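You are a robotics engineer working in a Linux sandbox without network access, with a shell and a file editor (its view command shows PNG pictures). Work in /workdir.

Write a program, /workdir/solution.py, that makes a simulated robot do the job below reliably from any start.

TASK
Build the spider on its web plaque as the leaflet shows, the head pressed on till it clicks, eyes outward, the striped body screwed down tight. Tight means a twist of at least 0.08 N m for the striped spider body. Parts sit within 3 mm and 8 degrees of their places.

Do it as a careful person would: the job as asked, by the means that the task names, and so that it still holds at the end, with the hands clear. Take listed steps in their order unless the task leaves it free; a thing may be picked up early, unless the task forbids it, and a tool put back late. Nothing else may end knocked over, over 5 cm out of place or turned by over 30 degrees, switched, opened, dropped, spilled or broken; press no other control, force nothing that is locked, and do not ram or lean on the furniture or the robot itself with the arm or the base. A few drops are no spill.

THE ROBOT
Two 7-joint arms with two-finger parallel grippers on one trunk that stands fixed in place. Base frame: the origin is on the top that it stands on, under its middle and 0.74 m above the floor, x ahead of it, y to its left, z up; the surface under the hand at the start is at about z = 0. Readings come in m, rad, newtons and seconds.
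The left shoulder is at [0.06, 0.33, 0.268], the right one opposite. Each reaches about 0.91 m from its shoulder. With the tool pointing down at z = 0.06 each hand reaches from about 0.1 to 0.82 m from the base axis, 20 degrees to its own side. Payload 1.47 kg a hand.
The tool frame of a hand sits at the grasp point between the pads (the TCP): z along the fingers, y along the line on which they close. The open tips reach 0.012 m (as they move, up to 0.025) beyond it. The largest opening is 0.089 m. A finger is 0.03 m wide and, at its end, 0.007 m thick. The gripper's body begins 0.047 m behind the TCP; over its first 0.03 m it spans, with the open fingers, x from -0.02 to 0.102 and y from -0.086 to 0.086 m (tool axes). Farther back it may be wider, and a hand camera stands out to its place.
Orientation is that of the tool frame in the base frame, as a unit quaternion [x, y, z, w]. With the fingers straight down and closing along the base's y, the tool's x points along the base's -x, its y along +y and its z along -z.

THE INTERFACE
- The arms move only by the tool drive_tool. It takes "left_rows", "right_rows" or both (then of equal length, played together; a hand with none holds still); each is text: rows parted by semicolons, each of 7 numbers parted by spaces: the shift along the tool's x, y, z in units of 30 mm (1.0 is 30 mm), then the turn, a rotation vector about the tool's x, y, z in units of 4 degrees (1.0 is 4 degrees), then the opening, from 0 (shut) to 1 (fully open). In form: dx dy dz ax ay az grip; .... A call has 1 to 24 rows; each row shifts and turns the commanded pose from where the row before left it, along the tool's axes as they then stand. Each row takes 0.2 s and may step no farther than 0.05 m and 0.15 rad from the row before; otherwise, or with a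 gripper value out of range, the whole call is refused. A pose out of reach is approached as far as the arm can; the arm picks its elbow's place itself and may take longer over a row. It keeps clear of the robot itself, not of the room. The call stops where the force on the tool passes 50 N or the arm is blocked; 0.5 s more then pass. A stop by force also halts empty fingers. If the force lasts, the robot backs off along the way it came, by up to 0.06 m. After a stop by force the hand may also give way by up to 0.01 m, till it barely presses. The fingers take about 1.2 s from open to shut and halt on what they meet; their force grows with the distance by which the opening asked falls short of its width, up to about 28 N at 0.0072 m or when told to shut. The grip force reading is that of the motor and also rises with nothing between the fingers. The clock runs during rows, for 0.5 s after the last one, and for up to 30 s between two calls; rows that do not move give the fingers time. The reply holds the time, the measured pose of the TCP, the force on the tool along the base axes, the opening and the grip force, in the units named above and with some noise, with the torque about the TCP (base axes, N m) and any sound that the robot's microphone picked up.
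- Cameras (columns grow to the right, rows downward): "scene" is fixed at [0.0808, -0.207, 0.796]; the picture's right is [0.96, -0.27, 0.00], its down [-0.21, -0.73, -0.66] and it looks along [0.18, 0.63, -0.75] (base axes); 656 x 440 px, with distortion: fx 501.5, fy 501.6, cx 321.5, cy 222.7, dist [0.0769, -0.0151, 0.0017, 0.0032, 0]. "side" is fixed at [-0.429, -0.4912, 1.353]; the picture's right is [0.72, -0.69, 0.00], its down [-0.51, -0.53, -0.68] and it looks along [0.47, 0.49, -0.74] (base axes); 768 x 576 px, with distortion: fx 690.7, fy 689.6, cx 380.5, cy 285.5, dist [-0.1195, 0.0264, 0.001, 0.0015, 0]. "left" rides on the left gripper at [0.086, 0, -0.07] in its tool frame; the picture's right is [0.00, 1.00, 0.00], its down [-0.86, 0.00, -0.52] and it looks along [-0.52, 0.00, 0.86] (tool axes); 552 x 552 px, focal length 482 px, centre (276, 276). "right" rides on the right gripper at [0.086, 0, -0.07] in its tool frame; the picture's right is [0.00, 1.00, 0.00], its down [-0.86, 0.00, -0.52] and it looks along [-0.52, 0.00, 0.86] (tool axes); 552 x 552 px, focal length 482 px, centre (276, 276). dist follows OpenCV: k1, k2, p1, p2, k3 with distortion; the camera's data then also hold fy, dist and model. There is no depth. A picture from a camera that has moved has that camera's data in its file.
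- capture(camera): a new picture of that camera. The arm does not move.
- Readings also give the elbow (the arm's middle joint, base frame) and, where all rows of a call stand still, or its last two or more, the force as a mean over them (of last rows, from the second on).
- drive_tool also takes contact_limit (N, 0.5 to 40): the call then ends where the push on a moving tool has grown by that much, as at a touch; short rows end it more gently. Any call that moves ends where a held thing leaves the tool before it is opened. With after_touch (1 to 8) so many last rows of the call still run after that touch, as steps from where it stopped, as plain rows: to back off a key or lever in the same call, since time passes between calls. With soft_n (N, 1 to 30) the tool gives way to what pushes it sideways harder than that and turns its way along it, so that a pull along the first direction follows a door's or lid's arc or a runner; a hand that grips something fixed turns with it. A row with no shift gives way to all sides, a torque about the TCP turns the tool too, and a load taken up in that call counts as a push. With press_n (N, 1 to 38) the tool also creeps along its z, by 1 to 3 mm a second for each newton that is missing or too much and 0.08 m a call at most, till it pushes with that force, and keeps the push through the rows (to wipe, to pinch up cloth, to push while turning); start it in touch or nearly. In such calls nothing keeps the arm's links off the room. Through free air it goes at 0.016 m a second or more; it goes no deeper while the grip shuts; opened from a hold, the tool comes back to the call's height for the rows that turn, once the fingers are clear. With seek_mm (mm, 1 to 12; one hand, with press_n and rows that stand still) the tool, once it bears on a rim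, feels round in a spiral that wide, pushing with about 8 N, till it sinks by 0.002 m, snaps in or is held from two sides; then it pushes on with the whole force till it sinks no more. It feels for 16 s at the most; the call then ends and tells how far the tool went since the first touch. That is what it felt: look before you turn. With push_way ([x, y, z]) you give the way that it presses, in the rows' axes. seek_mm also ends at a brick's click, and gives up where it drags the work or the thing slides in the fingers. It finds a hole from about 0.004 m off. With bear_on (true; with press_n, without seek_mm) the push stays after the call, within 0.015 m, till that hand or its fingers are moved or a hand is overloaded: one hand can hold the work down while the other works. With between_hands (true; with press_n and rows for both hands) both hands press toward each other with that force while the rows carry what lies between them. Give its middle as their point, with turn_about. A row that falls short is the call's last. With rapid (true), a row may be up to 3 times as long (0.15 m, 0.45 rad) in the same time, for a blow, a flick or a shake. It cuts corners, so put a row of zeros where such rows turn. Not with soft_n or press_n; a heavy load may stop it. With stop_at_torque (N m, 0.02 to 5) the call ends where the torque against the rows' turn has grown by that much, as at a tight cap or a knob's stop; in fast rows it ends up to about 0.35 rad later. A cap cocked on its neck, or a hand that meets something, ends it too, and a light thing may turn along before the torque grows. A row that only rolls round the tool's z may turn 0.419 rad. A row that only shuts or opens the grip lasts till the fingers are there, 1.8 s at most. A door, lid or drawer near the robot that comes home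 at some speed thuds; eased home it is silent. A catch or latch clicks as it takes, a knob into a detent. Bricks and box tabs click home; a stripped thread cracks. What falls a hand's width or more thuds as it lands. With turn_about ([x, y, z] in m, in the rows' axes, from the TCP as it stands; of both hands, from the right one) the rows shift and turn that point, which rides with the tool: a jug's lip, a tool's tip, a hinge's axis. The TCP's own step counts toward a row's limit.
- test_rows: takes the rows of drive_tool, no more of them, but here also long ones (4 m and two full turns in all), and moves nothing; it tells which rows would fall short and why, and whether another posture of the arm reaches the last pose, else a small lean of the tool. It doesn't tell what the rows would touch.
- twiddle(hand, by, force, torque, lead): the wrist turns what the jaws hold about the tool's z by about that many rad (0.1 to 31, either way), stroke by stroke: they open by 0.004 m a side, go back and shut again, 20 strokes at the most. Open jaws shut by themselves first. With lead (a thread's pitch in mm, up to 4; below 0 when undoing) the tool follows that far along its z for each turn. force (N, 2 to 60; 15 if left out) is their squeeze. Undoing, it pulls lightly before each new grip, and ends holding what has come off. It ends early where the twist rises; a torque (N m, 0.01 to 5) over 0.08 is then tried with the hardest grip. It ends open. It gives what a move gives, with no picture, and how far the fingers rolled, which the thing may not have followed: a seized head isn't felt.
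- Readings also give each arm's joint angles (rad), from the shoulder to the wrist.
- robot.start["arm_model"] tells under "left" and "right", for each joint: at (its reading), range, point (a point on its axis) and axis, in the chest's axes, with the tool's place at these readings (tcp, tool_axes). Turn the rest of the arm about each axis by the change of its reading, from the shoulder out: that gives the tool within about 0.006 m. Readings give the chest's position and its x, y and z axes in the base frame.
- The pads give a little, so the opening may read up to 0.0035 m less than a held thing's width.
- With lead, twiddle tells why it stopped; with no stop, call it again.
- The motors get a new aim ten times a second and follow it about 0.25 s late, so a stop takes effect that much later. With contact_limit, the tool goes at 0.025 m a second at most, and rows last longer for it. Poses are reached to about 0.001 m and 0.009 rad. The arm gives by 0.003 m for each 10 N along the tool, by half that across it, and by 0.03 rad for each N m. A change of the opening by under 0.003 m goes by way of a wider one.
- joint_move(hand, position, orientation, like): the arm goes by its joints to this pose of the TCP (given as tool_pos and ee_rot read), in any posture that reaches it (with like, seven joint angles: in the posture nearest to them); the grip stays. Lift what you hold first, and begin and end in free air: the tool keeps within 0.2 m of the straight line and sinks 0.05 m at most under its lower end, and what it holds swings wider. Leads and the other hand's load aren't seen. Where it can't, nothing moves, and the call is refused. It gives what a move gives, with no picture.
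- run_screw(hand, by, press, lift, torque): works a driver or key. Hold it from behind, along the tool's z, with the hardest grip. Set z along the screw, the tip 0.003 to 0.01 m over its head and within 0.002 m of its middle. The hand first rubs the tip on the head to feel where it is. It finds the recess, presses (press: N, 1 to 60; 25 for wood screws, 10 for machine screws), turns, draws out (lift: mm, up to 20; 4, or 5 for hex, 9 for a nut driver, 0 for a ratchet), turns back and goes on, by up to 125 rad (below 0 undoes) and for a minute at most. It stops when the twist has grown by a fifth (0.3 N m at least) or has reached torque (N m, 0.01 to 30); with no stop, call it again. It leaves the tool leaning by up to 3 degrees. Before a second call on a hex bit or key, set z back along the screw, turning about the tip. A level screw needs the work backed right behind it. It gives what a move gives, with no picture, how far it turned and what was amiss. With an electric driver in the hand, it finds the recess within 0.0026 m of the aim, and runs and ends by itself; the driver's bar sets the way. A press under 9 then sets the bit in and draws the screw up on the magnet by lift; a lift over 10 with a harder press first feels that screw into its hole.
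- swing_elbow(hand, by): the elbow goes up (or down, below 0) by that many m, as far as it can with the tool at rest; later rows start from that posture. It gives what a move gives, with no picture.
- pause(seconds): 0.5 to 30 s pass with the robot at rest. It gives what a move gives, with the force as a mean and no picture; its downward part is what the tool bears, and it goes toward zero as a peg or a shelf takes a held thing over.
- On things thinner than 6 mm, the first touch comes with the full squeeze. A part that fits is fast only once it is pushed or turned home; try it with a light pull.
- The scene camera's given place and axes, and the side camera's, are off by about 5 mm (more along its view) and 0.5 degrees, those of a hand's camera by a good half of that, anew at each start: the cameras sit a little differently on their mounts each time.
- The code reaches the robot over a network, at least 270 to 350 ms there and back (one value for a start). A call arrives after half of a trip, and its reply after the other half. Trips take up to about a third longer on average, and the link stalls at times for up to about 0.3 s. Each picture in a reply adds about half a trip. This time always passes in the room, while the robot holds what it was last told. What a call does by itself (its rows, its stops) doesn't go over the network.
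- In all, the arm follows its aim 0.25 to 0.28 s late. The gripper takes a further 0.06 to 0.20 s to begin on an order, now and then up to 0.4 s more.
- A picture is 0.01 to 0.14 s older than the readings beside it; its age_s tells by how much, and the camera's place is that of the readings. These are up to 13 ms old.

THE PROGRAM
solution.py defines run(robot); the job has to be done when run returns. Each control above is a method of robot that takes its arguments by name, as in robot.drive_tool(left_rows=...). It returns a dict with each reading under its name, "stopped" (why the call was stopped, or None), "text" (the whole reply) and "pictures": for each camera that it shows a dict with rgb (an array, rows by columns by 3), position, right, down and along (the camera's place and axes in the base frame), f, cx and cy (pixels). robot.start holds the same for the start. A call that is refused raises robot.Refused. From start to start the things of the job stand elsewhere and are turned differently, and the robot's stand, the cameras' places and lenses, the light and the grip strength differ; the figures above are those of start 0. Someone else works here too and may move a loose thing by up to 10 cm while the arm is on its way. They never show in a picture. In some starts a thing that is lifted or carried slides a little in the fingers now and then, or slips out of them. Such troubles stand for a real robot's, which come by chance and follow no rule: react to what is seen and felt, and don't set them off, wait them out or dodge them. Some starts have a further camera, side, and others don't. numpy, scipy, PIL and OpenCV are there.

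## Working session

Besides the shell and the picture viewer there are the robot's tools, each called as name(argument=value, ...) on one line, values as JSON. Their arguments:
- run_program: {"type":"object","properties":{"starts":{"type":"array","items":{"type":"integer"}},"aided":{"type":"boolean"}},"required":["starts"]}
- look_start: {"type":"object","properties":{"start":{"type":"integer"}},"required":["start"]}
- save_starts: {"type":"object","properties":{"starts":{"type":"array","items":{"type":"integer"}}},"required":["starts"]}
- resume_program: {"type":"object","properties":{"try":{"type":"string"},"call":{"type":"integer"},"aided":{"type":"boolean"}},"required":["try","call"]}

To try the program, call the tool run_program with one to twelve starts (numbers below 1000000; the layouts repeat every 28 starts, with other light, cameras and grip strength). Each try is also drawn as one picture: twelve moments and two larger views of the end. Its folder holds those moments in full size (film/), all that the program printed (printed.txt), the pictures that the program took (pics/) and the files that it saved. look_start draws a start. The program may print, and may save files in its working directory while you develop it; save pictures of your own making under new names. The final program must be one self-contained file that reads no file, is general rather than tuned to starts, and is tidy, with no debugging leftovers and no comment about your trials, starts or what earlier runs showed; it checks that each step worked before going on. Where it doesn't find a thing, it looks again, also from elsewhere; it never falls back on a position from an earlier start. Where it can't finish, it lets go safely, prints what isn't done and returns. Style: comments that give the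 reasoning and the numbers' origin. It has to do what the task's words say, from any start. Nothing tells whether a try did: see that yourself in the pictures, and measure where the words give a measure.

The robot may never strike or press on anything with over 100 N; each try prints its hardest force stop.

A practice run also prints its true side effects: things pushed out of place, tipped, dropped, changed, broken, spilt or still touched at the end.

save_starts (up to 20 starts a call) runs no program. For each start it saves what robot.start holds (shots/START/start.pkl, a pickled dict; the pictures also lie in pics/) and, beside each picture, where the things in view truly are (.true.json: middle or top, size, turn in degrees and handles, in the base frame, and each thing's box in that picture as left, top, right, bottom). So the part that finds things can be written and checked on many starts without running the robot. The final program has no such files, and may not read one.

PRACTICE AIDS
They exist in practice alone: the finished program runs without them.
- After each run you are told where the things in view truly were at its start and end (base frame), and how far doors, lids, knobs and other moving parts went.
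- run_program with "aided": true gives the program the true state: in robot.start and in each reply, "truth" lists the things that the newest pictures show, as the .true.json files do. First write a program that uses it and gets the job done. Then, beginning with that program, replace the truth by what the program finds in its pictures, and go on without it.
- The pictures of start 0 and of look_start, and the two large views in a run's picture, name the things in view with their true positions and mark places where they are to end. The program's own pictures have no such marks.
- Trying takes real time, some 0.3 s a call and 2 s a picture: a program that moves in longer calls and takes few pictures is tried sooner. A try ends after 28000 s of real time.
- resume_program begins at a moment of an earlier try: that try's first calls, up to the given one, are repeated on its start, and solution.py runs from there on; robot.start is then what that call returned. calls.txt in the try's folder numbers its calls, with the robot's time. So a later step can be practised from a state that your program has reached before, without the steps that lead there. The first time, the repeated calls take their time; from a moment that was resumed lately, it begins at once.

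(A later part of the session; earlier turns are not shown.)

```bash
cd /workdir && cat src/50_sight.py src/60_grasp.py
```

```text
# ---------------------------------------------------------------------------------------------------------------
# Looking round, and keeping track of what has been seen
# ---------------------------------------------------------------------------------------------------------------

# The leaflet's order: head, short legs, long legs, body.
SEATS = ([("head", HEAD_SEAT)] + [(kind, socket_seat(a)) for kind in ("short", "long") for a in SOCKETS[kind]]
         + [("body", BODY_SEAT)])
BODY = len(SEATS) - 1
# Least share of its outline that a part shows when it is really there; other dark things come up to about this.
LIKELY = {"short": 0.4, "long": 0.42, "head": 0.55, "body": 0.45}
HUB_SPHERES = np.vstack([np.c_[circle(0, 0, 24 * MM, 24), np.full((24, 2), (12 * MM, 9 * MM))],
                         np.c_[circle(0, 0, WEB_RADIUS - 4 * MM, 72), np.full((72, 2), 4 * MM)],
                         np.array([(0, 0, 20, 15), (0, 0, 35, 6)]) * MM])
TABLE = np.stack(np.meshgrid(np.arange(-0.04, 0.68, 0.005), np.arange(-0.25, 0.95, 0.005), [0.0]), -1)[:, :, 0]


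class Part:
    """A loose part as it was last seen."""

    def __init__(self, kind, T, share):
        self.kind, self.T, self.share = kind, T, share
        self.sightings = []               # (view, pixel of the pivot)
        self.failed = []                  # tool poses at which taking it did not work

    @property
    def centre(self):
        return apply(self.T, SHAPES[self.kind].pivot)


class Sight:
    """What the camera on the working hand has found out."""

    def __init__(self, robot, arm, room):
        self.robot, self.arm, self.room = robot, arm, room
        self.correction = np.eye(4)       # the camera's true place on its mount
        self.plaque = None
        self.loose = []
        self.seated = []                  # numbers of the SEATS that are filled
        self.bare = np.zeros(TABLE.shape[:2], bool)
        self.overviews = [View(robot.start["pictures"][h], robot.start[f"{h}_finger_gap"]) for h in ("left", "right")]
        self.measure_room()

    def measure_room(self):
        """Find the wall and the leaflets.  Till they are seen, they are taken to be as near as they can be."""
        centres, radii, _ = self.arm.chain.spheres(self.arm.q, hand_spheres(self.arm.gap))
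        self.room.wall = find_wall(self.overviews) or (centres[0, :, 1] + radii).max() + 0.025
        self.room.leaflets = find_leaflets(self.overviews)
        self.room.front = min([leaflet[0, 3] for leaflet in self.room.leaflets], default=0.45) + 0.18
        log("room", self.room.wall, [six(T) for T in self.room.leaflets])

    def mounted(self, plaque=None):
        """Shapes and poses of the parts on the plaque."""
        return [(SHAPES[SEATS[i][0]], (self.plaque if plaque is None else plaque) @ SEATS[i][1]) for i in self.seated]

    def things(self, but=None):
        """Spheres of all that stands on the table."""
        spheres = [SHAPES[p.kind].spheres_at(p.T) for p in self.loose if p is not but and p.share > LIKELY[p.kind]]
        if self.plaque is not None:
            spheres += [shape.spheres_at(T) for shape, T in self.mounted()]
            spheres.append(np.c_[apply(self.plaque, HUB_SPHERES[:, :3]), HUB_SPHERES[:, 3]])
        return np.vstack(spheres + [np.zeros((0, 4))])

    def on_plaque(self, point):
        return np.linalg.norm((point - self.plaque[:3, 3])[:2]) < WEB_RADIUS

    def look(self):
        view = View(self.robot.capture(camera=self.arm.hand)["pictures"][self.arm.hand], self.arm.gap, self.correction)
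        self.arm.anchor(view.tool)
        return view

    def look_at(self, target, distance, azimuths=(), tilt=31, aside=(0, 0)):
        """A view of the target, if it can be from about one of these directions and this tilt (degrees); or None.

        `aside` turns the camera so that the target lies so many degrees to the right of and above the middle.
        """
        self.room.things = self.things()
        back = spin(z=np.pi / 2) @ shift(z=-distance) @ spin(-aside[1] * DEG, -aside[0] * DEG)
        for farther in (0, 0.06, 0.14):
            poses = []
            for a, t in product(np.arange(12) * 30 * DEG + sum(azimuths[:1]), (-15, 0, 15, 31, 42)):
                camera = shift(*target) @ spin(z=a) @ spin(y=-t * DEG) @ DOWN @ shift(z=-farther) @ back
                if not self.room.hides(camera[:3, 3], np.asarray(target) + (0, 0, 0.01)):
                    off = min([abs(wrap(a - wanted)) for wanted in azimuths], default=0)
                    poses.append((2.5 * off + abs(t - tilt) / 12, camera @ inverse(CAMERA_MOUNT)))
            if self.arm.go(poses) is not None:
                return self.look()
        return None

    # The plaque

    def direction(self, view, web):
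        """The plaque's pose from its web's.  Once parts are on it, they tell which way it points."""
        if not self.seated:
            return plaque_direction(view, web)
        return max((web @ spin(z=30 * k * DEG) for k in range(12)), key=lambda way: sum(
            fit(shape, [view], T, [.001] * 3 + [.03] * 3, (3, 2))[1] for shape, T in self.mounted(way)[:5]))

    def track_plaque(self, view, held=()):
        """Bring the plaque's pose up to date.  False if the view does not show it about where it was."""
        T, share = fit(WEB, [view], self.plaque, [.004, .004, .001, .003, .003, .04], (12, 7, 4, 2.5),
                       prior=upright(*self.plaque[:2, 3], 0, heading(self.plaque)), blockers=self.mounted() + list(held))
        log("track", six(inverse(self.plaque) @ T), share, view=view, plaque=T, seated=list(self.seated))
        if share > 0.55:
            self.plaque = T
        return share > 0.55

    def locate_plaque(self, held=None):
        """Find the plaque afresh, and give a view of all of it.  `held` is the shape and pose of what is in the hand."""
        for attempt in range(8):
            place = self.plaque[:3, 3] + (0.08 * np.r_[circle(0, 0, 1, 3)[attempt % 3], 0] if attempt > 3 else 0)
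            view = self.look_at(place, 0.3 if attempt < 2 else 0.4, tilt=15, aside=(0, 0 if held is None else 15),
                                azimuths=(attempt * 2.0,)[:attempt])
            web = view and find_plaque(view, [] if held is None else [(held[0], view.tool @ held[1])])
            log("locate", web is not None and six(web), view=view)
            if web is not None:
                near = np.linalg.norm((web[:3, 3] - place)[:2]) < 0.04
                self.plaque = self.direction(view, web)
                if near and self.track_plaque(view, [] if held is None else [(held[0], view.tool @ held[1])]):
                    return view
        raise Trouble("the plaque is not to be found")

    def calibrate(self):
        """Find the camera's true place from three views of the web, which must stay where it is meanwhile."""
        for _ in range(4):
            views, first = [], heading(self.arm.tool) + np.pi
            way = -1 if self.arm.q[6] < 0 else 1              # the way that the wrist has room to turn
            for turn, tilt, aside in ((0, 31, (-8, 4)), (1.6, 5, (8, 4)), (3.1, 31, (0, 8))):
                view = self.look_at(self.plaque[:3, 3], 0.22, (first - way * turn,), tilt, aside)
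                web = view and find_plaque(view)
                if web is None or np.linalg.norm((web - self.plaque)[:2, 3]) > 0.02:
                    break
                views.append(view)
                self.plaque = upright(*web[:2, 3], 0, heading(web))
            else:
                correction, web, miss = calibrate(views, self.plaque)
                log("calibrated", six(correction), six(web), miss, view=views[1])
                if miss < 0.4 and np.abs(correction[:2, 3]).max() < 0.01:
                    self.correction, self.plaque = correction, self.direction(views[1], web)
                    for view in self.overviews[:1] + self.overviews[2:]:
                        view.correct(correction)
                    return
            self.locate_plaque()
        raise Trouble("the camera could not be checked against the web")

    # The loose parts

    def notice(self, view):
        """Bring the list of loose parts and the map of the bare table up to date."""
        pixels = view.project(TABLE)
        seen = view.shows(pixels) & (np.linalg.norm(TABLE - view.eye, axis=2) < 0.6)
        wood = cv2.remap(beyond_wood(view, "orange"), pixels.astype(np.float32), None, cv2.INTER_LINEAR)
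        self.bare[seen] = (wood[seen] > -0.2) & (wood[seen] < 0.4)
        known, found = list(self.mounted()), []
        for kind in ("body", "short", "long", "head"):
            shape = SHAPES[kind]
            for spot in spots_of(kind, view) if self.wanted(kind) else ():
                place = view.on_level(spot, shape.pivot[2])
                # A patch on something that is already accounted for is no further part.
                taken = [np.linalg.norm(view.project(apply(T, other.pivot)) - spot) / scale_at(view, place)
                         < (0.03 if other is SHAPES["body"] else 0.016 if kind == "head" else 0.009) for other, T in known]
                if any(taken) or self.room.hides(view.eye, place) or np.linalg.norm(place - view.eye) > 0.65:
                    continue
                part = Part(kind, *fit_resting(kind, view, spot, self.mounted()))
                part.sightings.append((view, spot))
                found.append(part)
                if part.share > LIKELY[kind]:
                    known.append((shape, part.T))
        for old in list(self.loose):
            same = [p for p in found if p.kind == old.kind and np.linalg.norm(
                p.sightings[0][1] - view.project(old.centre)) < 0.018 * scale_at(view, old.centre)]
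            plain = view.shows(view.project(old.centre + np.c_[circle(0, 0, .03, 8), np.zeros(8)])).all()
            if same:
                new = max(same, key=lambda p: p.share)
                found = [p for p in found if p not in same]
                old.sightings += new.sightings
                if plain or new.share > old.share + 0.1:
                    old.T, old.share = new.T, new.share
            elif plain and not self.room.hides(view.eye, old.centre):
                self.loose.remove(old)
        self.loose += found
        self.room.things = self.things()
        log("notice", [(p.kind, round(p.share, 2), *(p.centre * 1000).round().astype(int).tolist()) for p in self.loose if p.share > .3 and view.shows(view.project(p.centre))], view=view, loose=[(p.kind, p.T, p.share) for p in self.loose])

    def wanted(self, kind):
        """How many parts of this kind are still to be put on."""
        return sum(k == kind and i not in self.seated for i, (k, _) in enumerate(SEATS))

    def all_found(self):
        return all(sum(p.kind == kind and p.share > LIKELY[kind] for p in self.loose) >= self.wanted(kind) for kind in SHAPES)

    def sweep(self, near, distance=0.42, radius=1.0):
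        """Views that cover the table between them, from one place outward."""
        cells = TABLE[::5, ::5].reshape(-1, 3)
        away = np.linalg.norm(cells - near, axis=1)
        reach = np.linalg.norm((cells - SHOULDER[self.arm.hand])[:, :2], axis=1)
        unseen = (self.room.free(cells) > 0) & (reach > 0.08) & (reach < 0.7) & (away < radius)
        apart = np.linalg.norm(cells[:, None] - cells, axis=2)
        while unseen.sum() > 8:
            worth = (apart < 0.35 * distance) @ (unseen * np.exp(-away / 0.15))
            best = np.argmax(worth * unseen)
            unseen &= apart[best] > 0.05
            view = self.look_at(cells[best], distance, tilt=12, aside=(0, 5))
            if view:
                covered = view.shows(view.project(cells + (0, 0, 0.02)), 35) & ~self.room.hides(view.eye, cells + (0, 0, 0.02))
                unseen &= ~(covered & (np.linalg.norm(cells - view.eye, axis=1) < 1.4 * distance))
                yield view

    def survey(self):
        """Find the plaque, calibrate the camera on it, and find the parts round it."""
        # The kit lies before its leaflet, which is the one next to the wall.
        middle = np.array([0.3, max([leaflet[1, 3] for leaflet in self.room.leaflets], default=0.3), 0])
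        for view in self.sweep(middle):
            self.overviews.append(view)
            self.plaque = find_plaque(view)
            if self.plaque is not None:
                break
        else:
            raise Trouble("the plaque is not to be found")
        self.calibrate()
        for view in self.overviews[:1] + self.overviews[2:]:
            self.notice(view)
        for view in self.sweep(self.plaque[:3, 3]):
            self.overviews.append(view)
            self.notice(view)
            if self.all_found():
                break
        self.measure_room()

    def search(self, near, distance, radius=1.0):
        """Look for parts that are not where they were."""
        for view in self.sweep(np.r_[near[:2], 0], distance, radius):
            self.notice(view)
            if self.all_found():
                break

    def examine(self, part):
        """Look at a part closely, from several sides if need be.  True if its pose is then sure."""
        part.sightings = []
        sides = (heading(part.T) + np.pi,) if part.kind == "head" else ()
        for attempt in range(3):
            if part.kind in SOCKETS and attempt == 0:         # only from the side is the peg plainly unlike the foot
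                sides = (heading(part.T) + np.pi / 2, heading(part.T) - np.pi / 2)
            view = self.look_at(part.centre, 0.2, sides, aside=(0, 6))
            if view is None:
                return False
            if self.on_plaque(part.centre):
                self.track_plaque(view)
            self.notice(view)
            if part not in self.loose:
                return False
            side_on = part.kind not in SOCKETS or abs(unit(view.eye - part.centre) @ part.T[:3, 1]) > 0.25
            if part.share > 0.7 and side_on and lean(part.T) < 0.3 and not self.on_plaque(part.centre):
                return True
            if len(part.sightings) > 1:
                views, spots = zip(*part.sightings)
                again = best_fit(part.kind, views, [part.T], [.005] * 3 + [.1] * 3, self.mounted())
                part.T, part.share = max(again, fit_anyhow(part.kind, views, spots, self.mounted()), key=lambda f: f[1])
                log("anyhow", six(part.T), part.share, again[1])
                if part.share > (0.6 if attempt < 2 else 0.45):
                    return True
            facing = heading(view.tool) + np.pi
            sides = (facing + 1.8, facing - 1.8)
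        return False


# ---------------------------------------------------------------------------------------------------------------
# Ways to hold the parts
# ---------------------------------------------------------------------------------------------------------------

# Across the grip: the part's width, the opening to come down with, and the one to let go with between its neighbours.
WIDTH = {"short": KNEE_WIDTH, "long": KNEE_WIDTH, "head": 27.8 * MM, "body": 54 * MM}
OPEN = {"short": 30 * MM, "long": 30 * MM, "head": 44 * MM, "body": 72 * MM}
RELEASE = {"short": 19 * MM, "long": 19 * MM, "head": 36 * MM, "body": 64 * MM}
# The TCP stands so far above a part's pivot that the fingertips reach about 6 mm past it.
RISE = {"short": 18.5 * MM, "long": 18.5 * MM, "head": 17.5 * MM, "body": 16.5 * MM}
# What a detour by way of a free spot on the table costs, in the units of a posture's strain.
DETOUR = 7.0


class Grasp:
    """The tool's pose in a part's frame as the fingers come down (`at`) and once they have shut (`held`)."""

    def __init__(self, cost, at, held=None, direct=False):
        self.cost, self.at, self.held = cost, at, at if held is None else held
        self.direct = direct              # whether the part can be put in its place when held so


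def leg_grasps(kind):
    """By the knee's flat sides, or, if the leg lies on one of these, by its round ones."""
    knee, out = shift(*SHAPES[kind].pivot), []
    for pitch, flip in product(range(-180, 180, 15), (0, 1)):
        # The pads sit 7 mm toward the foot, where the neighbouring legs are farther off.  Unflipped, the camera sees the peg.
        held = spin(y=pitch * DEG) @ shift(7 * MM, 0, RISE[kind]) @ spin(z=flip * np.pi) @ DOWN
        for roll in (0, -14, 14, -27, 27):                    # the pads square the light leg up as they shut
            out.append(Grasp(1.5 * flip + abs(roll) / 12, knee @ spin(x=roll * DEG) @ held, knee @ held, abs(pitch) <= 30))
    for side, roll in product((-1, 1), (35, 45)):
        # Square to the line that halves the knee's bend, and with the tips just short of the bars.
        tips = spin(y=6.5 * DEG) @ shift(0, -side * 3 * MM) @ spin(x=side * roll * DEG)
        at = knee @ tips @ shift(0, -side * 7 * MM, 22.5 * MM) @ spin(z=side * np.pi / 2) @ DOWN
        out.append(Grasp(6.0, at))
    return out


def ball_grasps(kind):
    """Across the widest ring of the head or the body."""
    middle, out = shift(*SHAPES[kind].pivot), []
    for yaw, pitch, roll, off in product(range(0, 360, 30), range(-180, 180, 15), (0, -20, 20), (0, -7, 7)):
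        at = middle @ spin(z=yaw * DEG) @ spin(y=pitch * DEG) @ spin(x=roll * DEG) @ shift(off * MM, 0, RISE[kind]) @ DOWN
        cost = abs(roll) / 15 + abs(off) / 7
        if kind == "body":
            out.append(Grasp(cost, at, direct=pitch == roll == off == 0))
        else:                             # by the cheeks, 2 mm off the hub; best with the camera before the eyes
            cost += {180: 0, 0: 1.5}.get(yaw, 1 if yaw % 180 in (30, 150) else 3)
            out.append(Grasp(cost, shift(2 * MM) @ at, direct=yaw % 180 == 0 and roll == 0 and abs(pitch) <= 15))
    return out


GRASPS = {kind: leg_grasps(kind) if kind in SOCKETS else ball_grasps(kind) for kind in SHAPES}


def slant(tool):
    """Angle between the fingers and straight down."""
    return np.pi - lean(tool)


def levelled(T, pivot, angle=np.pi):
    """T turned about the pivot toward upright by the shortest way, by this angle at the most."""
    axis = np.cross(T[:3, 2], (0, 0, 1)) + 1e-9 * T[:3, 1]
    centre = apply(T, pivot)
    return shift(*centre) @ pose(turn=unit(axis) * min(lean(T), angle)) @ shift(*-centre) @ T
```

```bash
cd /workdir && cat src/70_build.py
```

```text
# ---------------------------------------------------------------------------------------------------------------
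# The job
# ---------------------------------------------------------------------------------------------------------------

# A part is measured in the hand this high over its seat: lower down, the grey hub behind it would blur its outline.
HOVER = 0.05
# How far above its seat each part begins to enter, and the push that takes it home (the head clicks at about 14 N).
ENTRY = {"short": HUB_Z - WEB_Z, "long": HUB_Z - WEB_Z, "head": HUB_Z - WEB_Z, "body": STUD_Z - BOSS_Z}
PUSH = {"short": 6, "long": 6, "head": 20, "body": 5}
# The body drops over its stud till this much is left for the thread.  It is tightened to well over the 0.08 N m asked.
THREAD, TWIST = 4.5 * MM, 0.2
# The job has some 25 steps when all goes well.
MAX_STEPS = 45


def over(T):
    return [shift(z=HOVER) @ T]


def back_and_up(T):
    return [T @ shift(z=-HOVER), shift(z=HOVER) @ T]


class Builder:
    """The left arm builds the spider; the kit lies before it, mostly out of the right arm's reach."""

    def __init__(self, robot):
        self.room = Room()
        self.arm, self.idle = Arm(robot, "left", self.room), Arm(robot, "right", self.room)
        self.arm.other, self.idle.other = self.idle, self.arm
        self.sight = Sight(robot, self.arm, self.room)
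        self.kind, self.held = None, None         # what is in the hand, and its pose in the tool frame
        self.refusals = 0                         # how often it would not go into its place when held as it is
        self.lost = None                          # where a part was when it went missing
        self.legs_checked = self.tight = False

    # Holding

    def hold(self, kind, held):
        self.kind, self.held = kind, held
        self.arm.load = np.zeros((0, 4)) if kind is None else SHAPES[kind].spheres_at(held)
        self.arm.least_gap = -np.inf if kind is None else 0.5 * WIDTH[kind]

    def let_go(self, gap):
        self.hold(None, None)
        self.arm.grip(gap)

    def measure_hold(self, view):
        """See how the part sits in the fingers: it may have turned as they shut, or slid since."""
        shape, T = SHAPES[self.kind], view.tool @ self.held
        found = fit(shape, [view], T, [.002, .001, .002, .02, .1, .1 if self.kind == "head" else .02], (9, 6, 4, 2.5, 2))
        if found[1] < 0.7:
            centre = shift(*apply(self.held, shape.pivot))
            guesses = [view.tool @ centre @ shift(x, 0, z) @ spin(y=a) @ inverse(centre) @ self.held
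                       for x, z, a in product((-4 * MM, 4 * MM), (0, 5 * MM), (-0.3, 0, 0.3))]
            other = best_fit(self.kind, [view], guesses, [.004] * 3 + [.2] * 3, ())
            found = other if other[1] > found[1] + 0.08 else found
        log("hold", self.kind, change_between(T, found[0], shape.pivot) * np.r_[[1000] * 3, [1 / DEG] * 3], found[1], self.arm.gap, view=view, kind=self.kind, T=found[0])
        if found[1] < 0.35:
            self.refusals += 1
            raise Setback("it does not sit in the fingers as it should")
        self.hold(self.kind, inverse(view.tool) @ found[0])

    def rise(self):
        """Up from among the things on the table, or back along the fingers if there is no room above."""
        arm = self.arm
        spheres = np.vstack([hand_spheres(arm.gap), arm.load])
        short = TRAVEL_FLOOR + 0.012 - (apply(arm.tool, spheres[:, :3])[:, 2] - spheres[:, 3]).min()
        if short > 0.005:
            ways = [shift(z=short) @ arm.tool, arm.tool @ shift(z=-short)]
            free = [T for T in ways if arm.clear_to(T, margin=0, things=np.zeros((0, 4)), floor=-1) is not None]
            arm.move((free or ways[1:])[0], step=0.015)

    # Taking a part

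    def at_seat(self, kind):
        """How clearances are reckoned on the plaque.  The spheres stand 2 mm proud of the legs' flat sides."""
        return dict(gap=RELEASE[kind], margin=-3 * MM, things=self.sight.things(), load=np.zeros((0, 4)), floor=WEB_Z + 4 * MM)

    def seat_poses(self, number, held):
        """Tool poses that put a part that is held so into this seat; the body goes on any way round."""
        kind, seat = SEATS[number]
        return [(0, self.sight.plaque @ seat @ spin(z=a * DEG) @ inverse(held)) for a in range(0, 360, 30 if kind == "body" else 360)]

    def seat_strains(self, number, held):
        """The arm's strain at this seat with its wrist bent forward and backward; infinite where it cannot get there."""
        strains = []
        for only in ([0, np.inf], [np.inf, 0]):
            poses = [(np.array(only), T) for _, T in self.seat_poses(number, held)]
            ways = self.arm.ways_in(poses, over, **self.at_seat(SEATS[number][0]))
            strains.append(min([strain(q)[0] for q, _ in islice(ways, 2)], default=np.inf))
        return np.array(strains)

    def choose(self, kind):
        """A loose part of this kind whose pose is sure.  One that has fallen on the plaque comes first."""
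        sight = self.sight
        for distance in (0.42, 0.3, 0.24, None):
            tried = []
            while True:
                parts = [p for p in sight.loose if p.kind == kind and p not in tried]
                if not parts or len(tried) == 6:
                    break
                part = max(parts, key=lambda p: min(p.share, 0.6) - 0.05 * len(p.failed)
                           + 0.2 * sight.on_plaque(p.centre) - 0.05 * np.linalg.norm(p.centre - self.arm.tool[:3, 3]))
                likely = part.share > LIKELY[kind]
                if sight.examine(part):
                    return part
                tried.append(part)
                if likely and part not in sight.loose:
                    sight.search(part.centre, 0.36, radius=0.2)
            if distance:
                sight.search(sight.plaque[:3, 3], distance)
        raise Trouble(f"no {NAMES[kind]} is to be found")

    def grasp_poses(self, part, number, how):
        """The tool poses at which a part might be taken, each with its cost and its grasp."""
        arm, kind, shape = self.arm, part.kind, SHAPES[part.kind]
        hand, things = hand_spheres(how["gap"]), how["things"]
        column = arm.chain.spheres(arm.q, hand)
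        column = np.c_[column[0][0], column[1]][column[2] == 0]
        seat_costs, out = {}, []
        for grasp in GRASPS[kind]:
            T = part.T @ grasp.at
            centres = apply(T, hand[:, :3])[None]
            if (slant(T) > 58 * DEG or self.room.distance(centres, hand[:, 3], how["floor"]) < how["margin"]
                    or nearest(centres, hand[:, 3], column[:, :3], column[:, 3]) < 12 * MM
                    or nearest(centres, hand[:, 3], things[:, :3], things[:, 3]) < how["margin"]):
                continue
            # If it cannot go straight to its seat, the part is stood up on a free spot and taken anew.
            after = np.full(2, DETOUR + max(slant(grasp.held) - 45 * DEG, 0) * 8)
            if grasp.direct and kind == SEATS[number][0]:
                key = 0 if kind == "body" else grasp.held.round(6).tobytes()
                if key not in seat_costs:
                    seat_costs[key] = self.seat_strains(number, inverse(grasp.held))
                after = np.minimum(after, seat_costs[key] + 5 * slant(grasp.held))
            shunned = sum(6 * (gap_between(T, other)[1] < 25 * DEG) for other in part.failed)
            out.append((grasp.cost + 4 * slant(T) + after + shunned, T, grasp))
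        return out

    def fetch(self, part, number):
        """Take a part and lift it."""
        arm, sight, kind, shape = self.arm, self.sight, part.kind, SHAPES[part.kind]
        things = sight.things(but=part)
        for opening, margin in ((OPEN[kind], 2.5 * MM), (RELEASE[kind] + 3 * MM, -2 * MM)):
            floor = (WEB_Z if sight.on_plaque(part.centre) else 0) + 2.5 * MM - margin
            how = dict(gap=opening, margin=margin, things=things, floor=floor)
            poses = self.grasp_poses(part, number, how)
            if abs(arm.opening * FULL_GAP - opening) > MM:
                arm.grip(opening)
            T = arm.enter([p[:2] for p in poses], back_and_up, **how)
            if T is not None:
                break
        else:
            part.failed.append(np.eye(4))
            raise Setback("there is no way to it")
        cost, _, grasp = next(p for p in poses if p[1] is T)
        view = sight.look()
        seen, share = best_fit(kind, [view], [part.T], STANDING[kind] if lean(part.T) < 0.3 else [.002] * 3 + [.05] * 3, sight.mounted())
        log("fetch", kind, six(part.T), "cost", cost, "slant", slant(T) / DEG, "grasp", six(grasp.held), "q", arm.q, "change", six(inverse(part.T) @ seen), share, view=view, kind=kind, T=seen)
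        if share < 0.35:
            part.failed.append(T)
            raise Setback("it is not where it was")
        part.T, T = seen, seen @ grasp.at
        part.failed.append(T)
        arm.move(T, step=0.01, contact_limit=5)
        if arm.reading["stopped"] and gap_between(arm.tool, T)[0] > 2.5 * MM:
            arm.move(arm.tool @ shift(z=-HOVER))
            raise Setback("the fingers met something")
        if not arm.reading["stopped"]:
            arm.settle(T, within=1.2 * MM if grasp.cost < 6 else 0.5 * MM)
        arm.grip(0)
        log("shut", arm.gap, six(inverse(T) @ arm.tool), arm.force)
        if abs(arm.gap - WIDTH[kind]) > 5 * MM + (grasp.cost >= 6) * 6 * MM:
            arm.grip(opening)
            arm.move(arm.tool @ shift(z=-HOVER))
            raise Setback("the fingers missed it")
        sight.loose.remove(part)
        self.room.things = sight.things()
        self.hold(kind, inverse(grasp.held))
        self.refusals = 0 if grasp.direct and kind == SEATS[number][0] else 2
        arm.move(shift(z=HOVER) @ arm.tool, step=0.015)

    # Standing it up on the table

    def free_spots(self):
        """The best few bare places on the table, well clear of the robot's foot, the wall and the leaflet."""
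        sight, things = self.sight, self.sight.things()
        room = np.minimum(ndimage.distance_transform_edt(ndimage.binary_closing(sight.bare)) * 0.005, 0.06)[::3, ::3].ravel()
        cells = TABLE[::3, ::3].reshape(-1, 3)
        room = np.minimum(room, np.linalg.norm(cells[:, None, :2] - things[:, :2], axis=2).min(1) - 0.01)
        room = np.minimum(room, np.linalg.norm(cells - sight.plaque[:3, 3], axis=1) - WEB_RADIUS)
        reach = np.linalg.norm((cells - SHOULDER["left"])[:, :2], axis=1)
        cramped = np.maximum.reduce([0.27 - reach, reach - 0.55, 0.085 - self.room.free(cells), 0.2 - np.linalg.norm(cells, axis=1),
                                     0.13 - (self.room.wall - cells[:, 1]), 0.1 - cells[:, 0], 0 * reach])
        cost = 150 * (0.06 - room) + 100 * cramped + 4 * np.linalg.norm(cells - sight.plaque[:3, 3], axis=1)
        spots = []
        for i in np.argsort(cost):
            if room[i] > 0.025 and len(spots) < 6 and all(np.linalg.norm(cells[i] - c) > 0.05 for _, c in spots):
                spots.append((cost[i], cells[i]))
        return spots

    def standing_poses(self, spots):
        """Tool poses that stand the held part on these spots, or turn it as far toward upright as the hand can."""
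        shape, hand = SHAPES[self.kind], hand_spheres(OPEN[self.kind])
        now = self.arm.tool @ self.held
        for left in np.arange(0, 180, 15) * DEG:
            T = levelled(now, shape.pivot, max(lean(now) - left, 0))
            T = shift(*-apply(T, shape.pivot)[:2], -apply(T, shape.corners)[:, 2].min()) @ T @ inverse(self.held)
            if slant(T) < 62 * DEG and self.room.distance(apply(T, hand[:, :3]) * [0, 0, 1], hand[:, 3]) > 0:
                break
        return [(cost, shift(*spot) @ spin(z=a * DEG) @ T) for cost, spot in spots for a in range(0, 360, 30)]

    def set_down(self):
        """Stand the held part on a free spot, from where it can be taken as it should."""
        arm, sight, kind = self.arm, self.sight, self.kind
        how = dict(gap=OPEN[kind], margin=-MM, things=sight.things(), load=np.zeros((0, 4)))
        spots = self.free_spots()
        for _ in range(3):
            T = arm.enter(self.standing_poses(spots), lambda T: back_and_up(T)[::-1], **how)
            if T is None:
                raise Setback("there is no room to put it down")
            spot = apply(T @ self.held, SHAPES[kind].pivot) * [1, 1, 0]
            self.refusals = 2
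            try:
                self.measure_hold(sight.look())
            except Slipped:
                raise
            except Setback:
                pass                      # put down as it is, it can be looked at from all sides
            T = self.standing_poses([(0, spot)])[0][1]
            if arm.clear_to(T, **how) is not None:
                break
        else:
            raise Setback("there is no room to put it down")
        arm.move(shift(z=0.012) @ T, step=0.015, contact_limit=5)
        arm.move(shift(z=-4 * MM) @ T, step=2 * MM, contact_limit=2)
        log("set down", kind, six(T @ self.held), six(inverse(T) @ arm.tool), arm.force)
        sight.loose.append(Part(kind, arm.tool @ self.held, 0.6))
        self.let_go(OPEN[kind])
        arm.move(arm.tool @ shift(z=-HOVER), step=0.015)

    # Putting it in its place

    def line_up(self, number):
        """Bring the held part just over its seat, going by where the camera sees both.  Gives the tool's pose at home."""
        arm, sight, kind, shape = self.arm, self.sight, self.kind, SHAPES[self.kind]
        for _ in range(4):
            T = arm.enter(self.seat_poses(number, self.held), over, **self.at_seat(kind))
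            if T is None:
                break
            seat = inverse(sight.plaque) @ T @ self.held
            view = sight.look()
            self.measure_hold(view)
            if not sight.track_plaque(view, [(shape, view.tool @ self.held)]):
                sight.locate_plaque((shape, self.held))
                continue
            T = sight.plaque @ seat @ inverse(self.held)
            if slant(T) > (5 if kind == "body" else 40) * DEG:
                break
            if arm.clear_to(T, **self.at_seat(kind)) is None:
                continue
            arm.move(shift(z=ENTRY[kind] + 5 * MM) @ T, step=0.012, contact_limit=3)
            if arm.reading["stopped"]:
                raise Setback("something is in the way")
            view = sight.look()
            if not sight.track_plaque(view, [(shape, view.tool @ self.held)]):
                self.rise()
                continue
            T = sight.plaque @ seat @ inverse(self.held)
            arm.settle(shift(z=ENTRY[kind] + 3 * MM) @ T)
            return T
        self.refusals = 2
        raise Setback("it cannot be brought to its place when held so")

    def put_on(self, number):
        """Push the held part home; for the body, down to where its thread begins."""
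        arm, sight, kind = self.arm, self.sight, self.kind
        home = self.line_up(number)
        self.refusals += 1
        down = dict(push_way=(home[:3, :3].T @ (0, 0, -1)).tolist())
        within = THREAD + 2.5 * MM if kind == "body" else 3 * MM

        def height():
            return arm.tool[2, 3] - home[2, 3]

        log("lined up", kind, six(inverse(home) @ arm.tool))
        arm.drive(arm.still(8), press_n=3, **down)
        log("lowered", height() * 1000, arm.force)
        if height() > within + (6 * MM if kind == "head" else 0):
            arm.drive(arm.still(3), press_n=4, seek_mm=3, **down)
            log("sought", height() * 1000, arm.force)
        clicked = False
        if height() < ENTRY[kind] - 3 * MM:
            for push in (PUSH[kind], 30) if kind == "head" else (PUSH[kind],):
                clicked = clicked or "heard: snap" in arm.drive(arm.still(6), press_n=push, **down)["text"]
                log("pushed", height() * 1000, arm.force, clicked)
        if height() > within or kind == "head" and not clicked and height() > 0.5 * MM:
            raise Setback("it does not go home")
        sight.seated.append(number)
        self.let_go(RELEASE[kind])
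        if kind != "body":
            arm.move(shift(z=HOVER) @ arm.tool, step=0.01)
            self.check(sight.look(), [number])

    def check(self, view, numbers):
        """See that these parts sit in their places.  Any that do not count as loose again."""
        sight = self.sight
        if not sight.track_plaque(view):
            view = sight.locate_plaque()
        for number in numbers:
            kind, seat = SEATS[number]
            for attempt in range(3):
                others = [m for i, m in zip(sight.seated, sight.mounted()) if i != number]
                T, share = best_fit(kind, [view], [sight.plaque @ seat], [.0015] * 3 + [.06] * 3, others)
                off = change_between(sight.plaque @ seat, T, SHAPES[kind].pivot)
                log("check", number, off * np.r_[[1000] * 3, [1 / DEG] * 3], share)
                # A little inside the 3 mm and 8 degrees that are allowed.
                if share > 0.4 and np.linalg.norm(off[:3]) < 2.6 * MM and np.linalg.norm(off[3:]) < 7 * DEG:
                    break
                sides = (heading(T) + 2.2 + 1.9 * attempt,)
                view = attempt < 2 and sight.look_at(apply(T, SHAPES[kind].pivot), 0.2, sides) or view
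                if not sight.track_plaque(view):
                    view = sight.locate_plaque()
            else:
                if BODY in sight.seated:
                    raise Trouble(f"the {NAMES[kind]} does not sit in its place")
                sight.seated.remove(number)
                self.lost = apply(T, SHAPES[kind].pivot)

    # Screwing the body down

    def turning_room(self, way, how):
        """How far the hand can roll this way about its fingers, which is clockwise for +1."""
        q, angle = self.arm.q, 0.0
        while angle < 4.7:
            q = self.arm.clear_to(self.arm.tool @ spin(z=way * (angle + 0.3)), q, **how)
            if q is None or joint_room(q)[0] < 0.15:
                break
            angle += 0.3
        return angle

    def roll(self, angle, step, **how):
        """Roll about the fingers.  True if it ran to its end."""
        count = int(np.ceil(abs(angle) / step - 1e-6))
        for first in range(0, count, 24):
            rows = min(count - first, 24)
            aim = self.arm.aim @ spin(z=angle * rows / count)
            row = np.r_[np.zeros(5), angle / count / ROW_TURN, self.arm.opening]
            if self.arm.drive([row] * rows, None if how else aim, **how)["stopped"]:
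                return False
        return True

    def screw(self):
        """Turn the body stroke by stroke, pressing so that the plaque stays put, till the twist rises."""
        arm, sight = self.arm, self.sight
        how = dict(self.at_seat("body"), things=np.zeros((0, 4)), margin=5 * MM)
        grip = BODY_SEAT @ shift(z=THREAD / 2 + SHAPES["body"].pivot[2] + RISE["body"])

        def around_body():
            return sight.plaque @ grip @ spin(z=heading(inverse(sight.plaque) @ arm.tool) + np.pi) @ DOWN

        if gap_between(arm.tool, around_body())[0] > 0.008:
            sight.locate_plaque()
            arm.grip(OPEN["body"])
            if arm.enter([(0, sight.plaque @ grip @ spin(z=a * DEG) @ DOWN) for a in range(0, 360, 30)], over, **how) is None:
                raise Setback("there is no way to the body")
            if not sight.track_plaque(sight.look()) or not arm.move(around_body(), step=0.01, contact_limit=5):
                raise Setback("the fingers do not get round the body")
        turned = 0.0
        while turned < 32:                # the thread has three turns
            arm.move(around_body())
            self.roll(-self.turning_room(-1, how), 0.3)
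            if not sight.track_plaque(sight.look()):
                raise Setback("the plaque is not where it was")
            arm.settle(around_body())
            arm.grip(0)
            if abs(arm.gap - WIDTH["body"]) > 5 * MM:
                raise Trouble("the body is not on its stud")
            # Slow rows, as a stop takes effect a quarter of a second late.
            stroke = self.turning_room(1, how)
            ran = self.roll(stroke, 0.1, press_n=10, stop_at_torque=0.6 * TWIST)
            turned += max(stroke, 1.0)
            log("stroke", stroke, ran, arm.read("ft_torque"), arm.force, arm.tool[:3, 3], arm.q)
            if not ran:
                self.roll(min(self.turning_room(1, how), 0.5), 0.04, press_n=15, stop_at_torque=max(TWIST - arm.read("ft_torque")[2], 0.05))
                self.tight = arm.read("ft_torque")[2] > 0.75 * TWIST
                log("tighten", arm.read("ft_torque"), arm.force)
            arm.grip(RELEASE["body"])
            if self.tight:
                break
        arm.move(shift(z=HOVER) @ arm.tool, step=0.01)
        if not self.tight:
            raise Trouble("the body does not get tight")

    # The order of things

    def step(self):
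        """Do what comes next."""
        sight = self.sight
        number = next((i for i in range(len(SEATS)) if i not in sight.seated), None)
        if self.lost is not None:
            near, self.lost = self.lost, None
            self.arm.grip(OPEN["short"])
            sight.search(near, 0.3, radius=0.35)
        elif number is None:
            self.screw()
        elif self.kind is None:
            if number == BODY and not self.legs_checked:      # the body will lock the legs in
                self.check(sight.locate_plaque(), list(sight.seated))
                self.legs_checked = len(sight.seated) == BODY
            else:
                self.fetch(self.choose(SEATS[number][0]), number)
        elif self.refusals < 2 and self.kind == SEATS[number][0]:
            self.put_on(number)
        else:
            self.set_down()

    def build(self):
        self.idle.go([(0, shift(0.3, -0.33, 0.36) @ DOWN)])
        self.arm.grip(OPEN["short"])
        self.sight.survey()
        for _ in range(MAX_STEPS):
            try:
                self.rise()
                self.step()
            except Slipped:
                log("SLIPPED", self.kind, self.arm.tool[:3, 3])
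                self.lost = self.arm.tool[:3, 3]
                self.hold(None, None)
            except Setback as why:
                log("SETBACK", why)
            if self.tight:
                self.check(self.sight.locate_plaque(), list(self.sight.seated))
                return
        raise Trouble("too much went wrong")

    def withdraw(self):
        """Put down whatever is in the hand, and take the hand clear."""
        try:
            if self.kind is not None:
                self.rise()
                self.set_down()
        except Setback:
            self.arm.move(shift(z=-self.arm.tool[2, 3]) @ self.arm.tool, step=5 * MM, contact_limit=2)
            self.let_go(self.arm.gap + 0.012)
        if self.arm.opening == 0:
            self.let_go(self.arm.gap + 0.01)
        self.rise()


def run(robot):
    builder = Builder(robot)
    try:
        builder.build()
        print("The spider is built and its body is tight.")
    except (Trouble, robot.Refused) as why:
        missing = [NAMES[kind] for i, (kind, _) in enumerate(SEATS) if i not in builder.sight.seated]
        print(f"Not done: {why}.  Not in place: {', '.join(missing) or 'nothing'}.  The body is {'' if builder.tight else 'not '}tight.")
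    builder.withdraw()
```

```bash
cd /workdir && cat dev/x_jm2.py && cat dev/a_self.py | head -70 && cat dev/feas.py && cat dev/lay.py
```

```text
def run(robot):
    b = Builder(robot); arm = b.arm; sight = b.sight
    b.idle.go([(0, shift(0.3, -0.33, 0.36) @ DOWN)])
    arm.grip(OPEN["short"])
    rng = np.random.default_rng(int(robot.start["left_tool_pos"][0] * 1e4))
    rec = []
    def attempt(q, tag):
        a = arm.q; T = arm.chain.tool(q)
        try:
            r = robot.joint_move(hand="left", position=T[:3, 3].tolist(), like=q.tolist(), orientation=Rotation.from_matrix(T[:3, :3]).as_quat().tolist())
            arm._note(r); rec.append((tag, a, q, arm.q, r["text"], arm.gap))
        except robot.Refused as e:
            rec.append((tag, a, q, None, str(e), arm.gap))
        pickle.dump((b.room.wall, b.room.leaflets, b.idle.q, rec), open("jm.pkl", "wb"))
    home = arm.q
    done = 0
    while done < 330:
        q = arm.q + rng.normal(0, rng.choice([.3, .6]), 7)
        if rng.random() < .15: q = q + .4 * (home - q)
        T = arm.chain.tool(q)
        if slant(T) > 1.7 or T[2, 3] > .65 or arm.slack(q, margin=12 * MM, floor=0.07)[0] < 0: continue
        if not arm._clear(arm.q, q, [(arm.q, min(arm.slack(arm.q, margin=12 * MM, floor=.07)[0], 0) - MM)], margin=12 * MM, floor=0.07): continue
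        if len(arm._pieces(arm.q, q)) > 1: continue
        attempt(q, "empty"); done += 1
    arm.travel(home)
    for y in (-0.02, 0.0, 0.02):
        T = shift(0.3, b.room.wall - 0.045 + y, 0.25) @ DOWN
        qs = arm.chain.postures(T); q = qs[np.linalg.norm(qs - arm.q, axis=1).argmin()]
        attempt(q, "wall")
from feas import *
import re
rec=sum([pickle.load(open(f'runs/018_start{s}/self.pkl','rb')) for s in (5,8)],[])
L,R,room=arms(5)
print(rec[0][3])
for q,gap,text,test,T in rec:
    m=re.search(r'\(row \d+: ([^;]*);',text)
    hs=hand_spheres(gap);c,r,l=L.chain.spheres(q,hs);c=c[0]
    d=np.linalg.norm(c[:,None]-c,axis=2)-r[:,None]-r
    ok=(l[:,None]>=l[None]+3)
    d=np.where(ok,d,9);i,j=np.unravel_index(d.argmin(),d.shape)
    loc=(hs[i-len(L.chain.links),:4]*1000).round() if l[i]==7 else (L.chain.links[i,:4]*1000).round()
    print(f'{d[i,j]*1000:5.1f}',int(l[i]),int(l[j]),loc,(c[j]*1000).round(),f'r {np.hypot(*(T[:2,3]-[.06,.33])):.3f} z {T[2,3]:.3f} sl {slant(T)/DEG:.0f} gap {gap:.3f} q4 {q[3]:.2f}',m.group(1)[-14:] if m else '-')
from lay import *
import time
class Rb:
    def __init__(s,st): s.start=dict(st)
def arms(s):
    st=start(s);rb=Rb(st);room=Room();L,R=Arm(rb,'left',room),Arm(rb,'right',room);L.other,R.other=R,L
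    R.reading=dict(st);R.reading['right_joint angles']=[0,-.3,0,2.3,0,1.1,0];return L,R,room
if __name__=='__main__':
    L,R,room=arms(0);room.wall=.62
    for z in (.06,.11):
      print('z',z)
      for r in (.1,.12,.14,.16,.18,.2,.22,.24,.26):
        row=[]
        for yaw in range(0,360,30):
            q=L.chain.postures(shift(.06+r,.33,z)@spin(z=yaw*DEG)@DOWN);ok=(L.slack(q,gap=.03,margin=.003)>=0)&(joint_room(q)>.1) if len(q) else np.zeros(0,bool)
            a=q[ok&(q[:,5]>.2)] if len(q) else q;b=q[ok&(q[:,5]<-.2)] if len(q) else q
            row.append(f'{len(a):3d}/{len(b):3d}')
        print(r,' '.join(row))
    for r in (.14,.18,.21):
        q=L.chain.postures(shift(.06+r,.33,.06)@DOWN);q=q[(L.slack(q,gap=.03,margin=.003)>=0)&(joint_room(q)>.1)];print(r,q[np.argsort(L.effort(q))[:40:8]].round(2))
import sys;sys.path[:0]=['.','dev']
from S import *;from truths import truth;import pickle
np.set_printoptions(precision=3,suppress=True,linewidth=170)
NAMES={'short spider leg':'short','long spider leg':'long','spider head':'head','striped spider body':'body','web plaque':'plaque'}
def true_pose(t):
    k=NAMES[t['name']];x,y,_=t['centre'];T=upright(x,y,t['foot_top_z'][0],t['yaw']*DEG)
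    return T@{'short':shift(-.0225),'long':shift(-.029)}.get(k,spin(z=-np.pi/2))
def start(s): return pickle.load(open(f'shots/{s%28 if s>27 and not __import__("os").path.exists(f"shots/{s}") else s}/start.pkl','rb'))
def parts(s): return [(NAMES[t['name']],true_pose(t),t) for t in truth(s) if t['name'] in NAMES]
def leaflet(s): return max([t for t in truth(s) if 'leaflet' in t['name']] or [dict(centre=[.6,.3,0],yaw=-90,name='?')],key=lambda t:t['centre'][1])
if __name__=='__main__':
  for s in range(28):
    P=parts(s);pl=[p for p in P if p[0]=='plaque'][0];o=[p for p in P if p[0]!='plaque'];c=np.array([p[2]['centre'][:2] for p in o]);d=np.linalg.norm(c[:,None]-c,axis=2)+9*np.eye(len(c))
    lf=leaflet(s);col=np.linalg.norm(c-[.06,.33],axis=1)
    print(s,len(o),'plq',pl[2]['centre'][:2],round(heading(pl[1])/DEG),'r',np.linalg.norm(np.array(pl[2]['centre'][:2])-[.06,.33]).round(2),'leaf',lf['centre'][:2],lf['yaw'],lf['name'][:-7],'sep',d.min().round(3),'toplq',np.linalg.norm(c-pl[2]['centre'][:2],axis=1).min().round(3),'col',[(o[i][0][0],float(col[i].round(2))) for i in np.argsort(col) if col[i]<.2],'xy',c.min(0),c.max(0),[(p[0],p[2]['foot_top_z'][0],p[2]['tilt']) for p in o if p[2]['foot_top_z'][0]>0 or p[2]['tilt']])
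```

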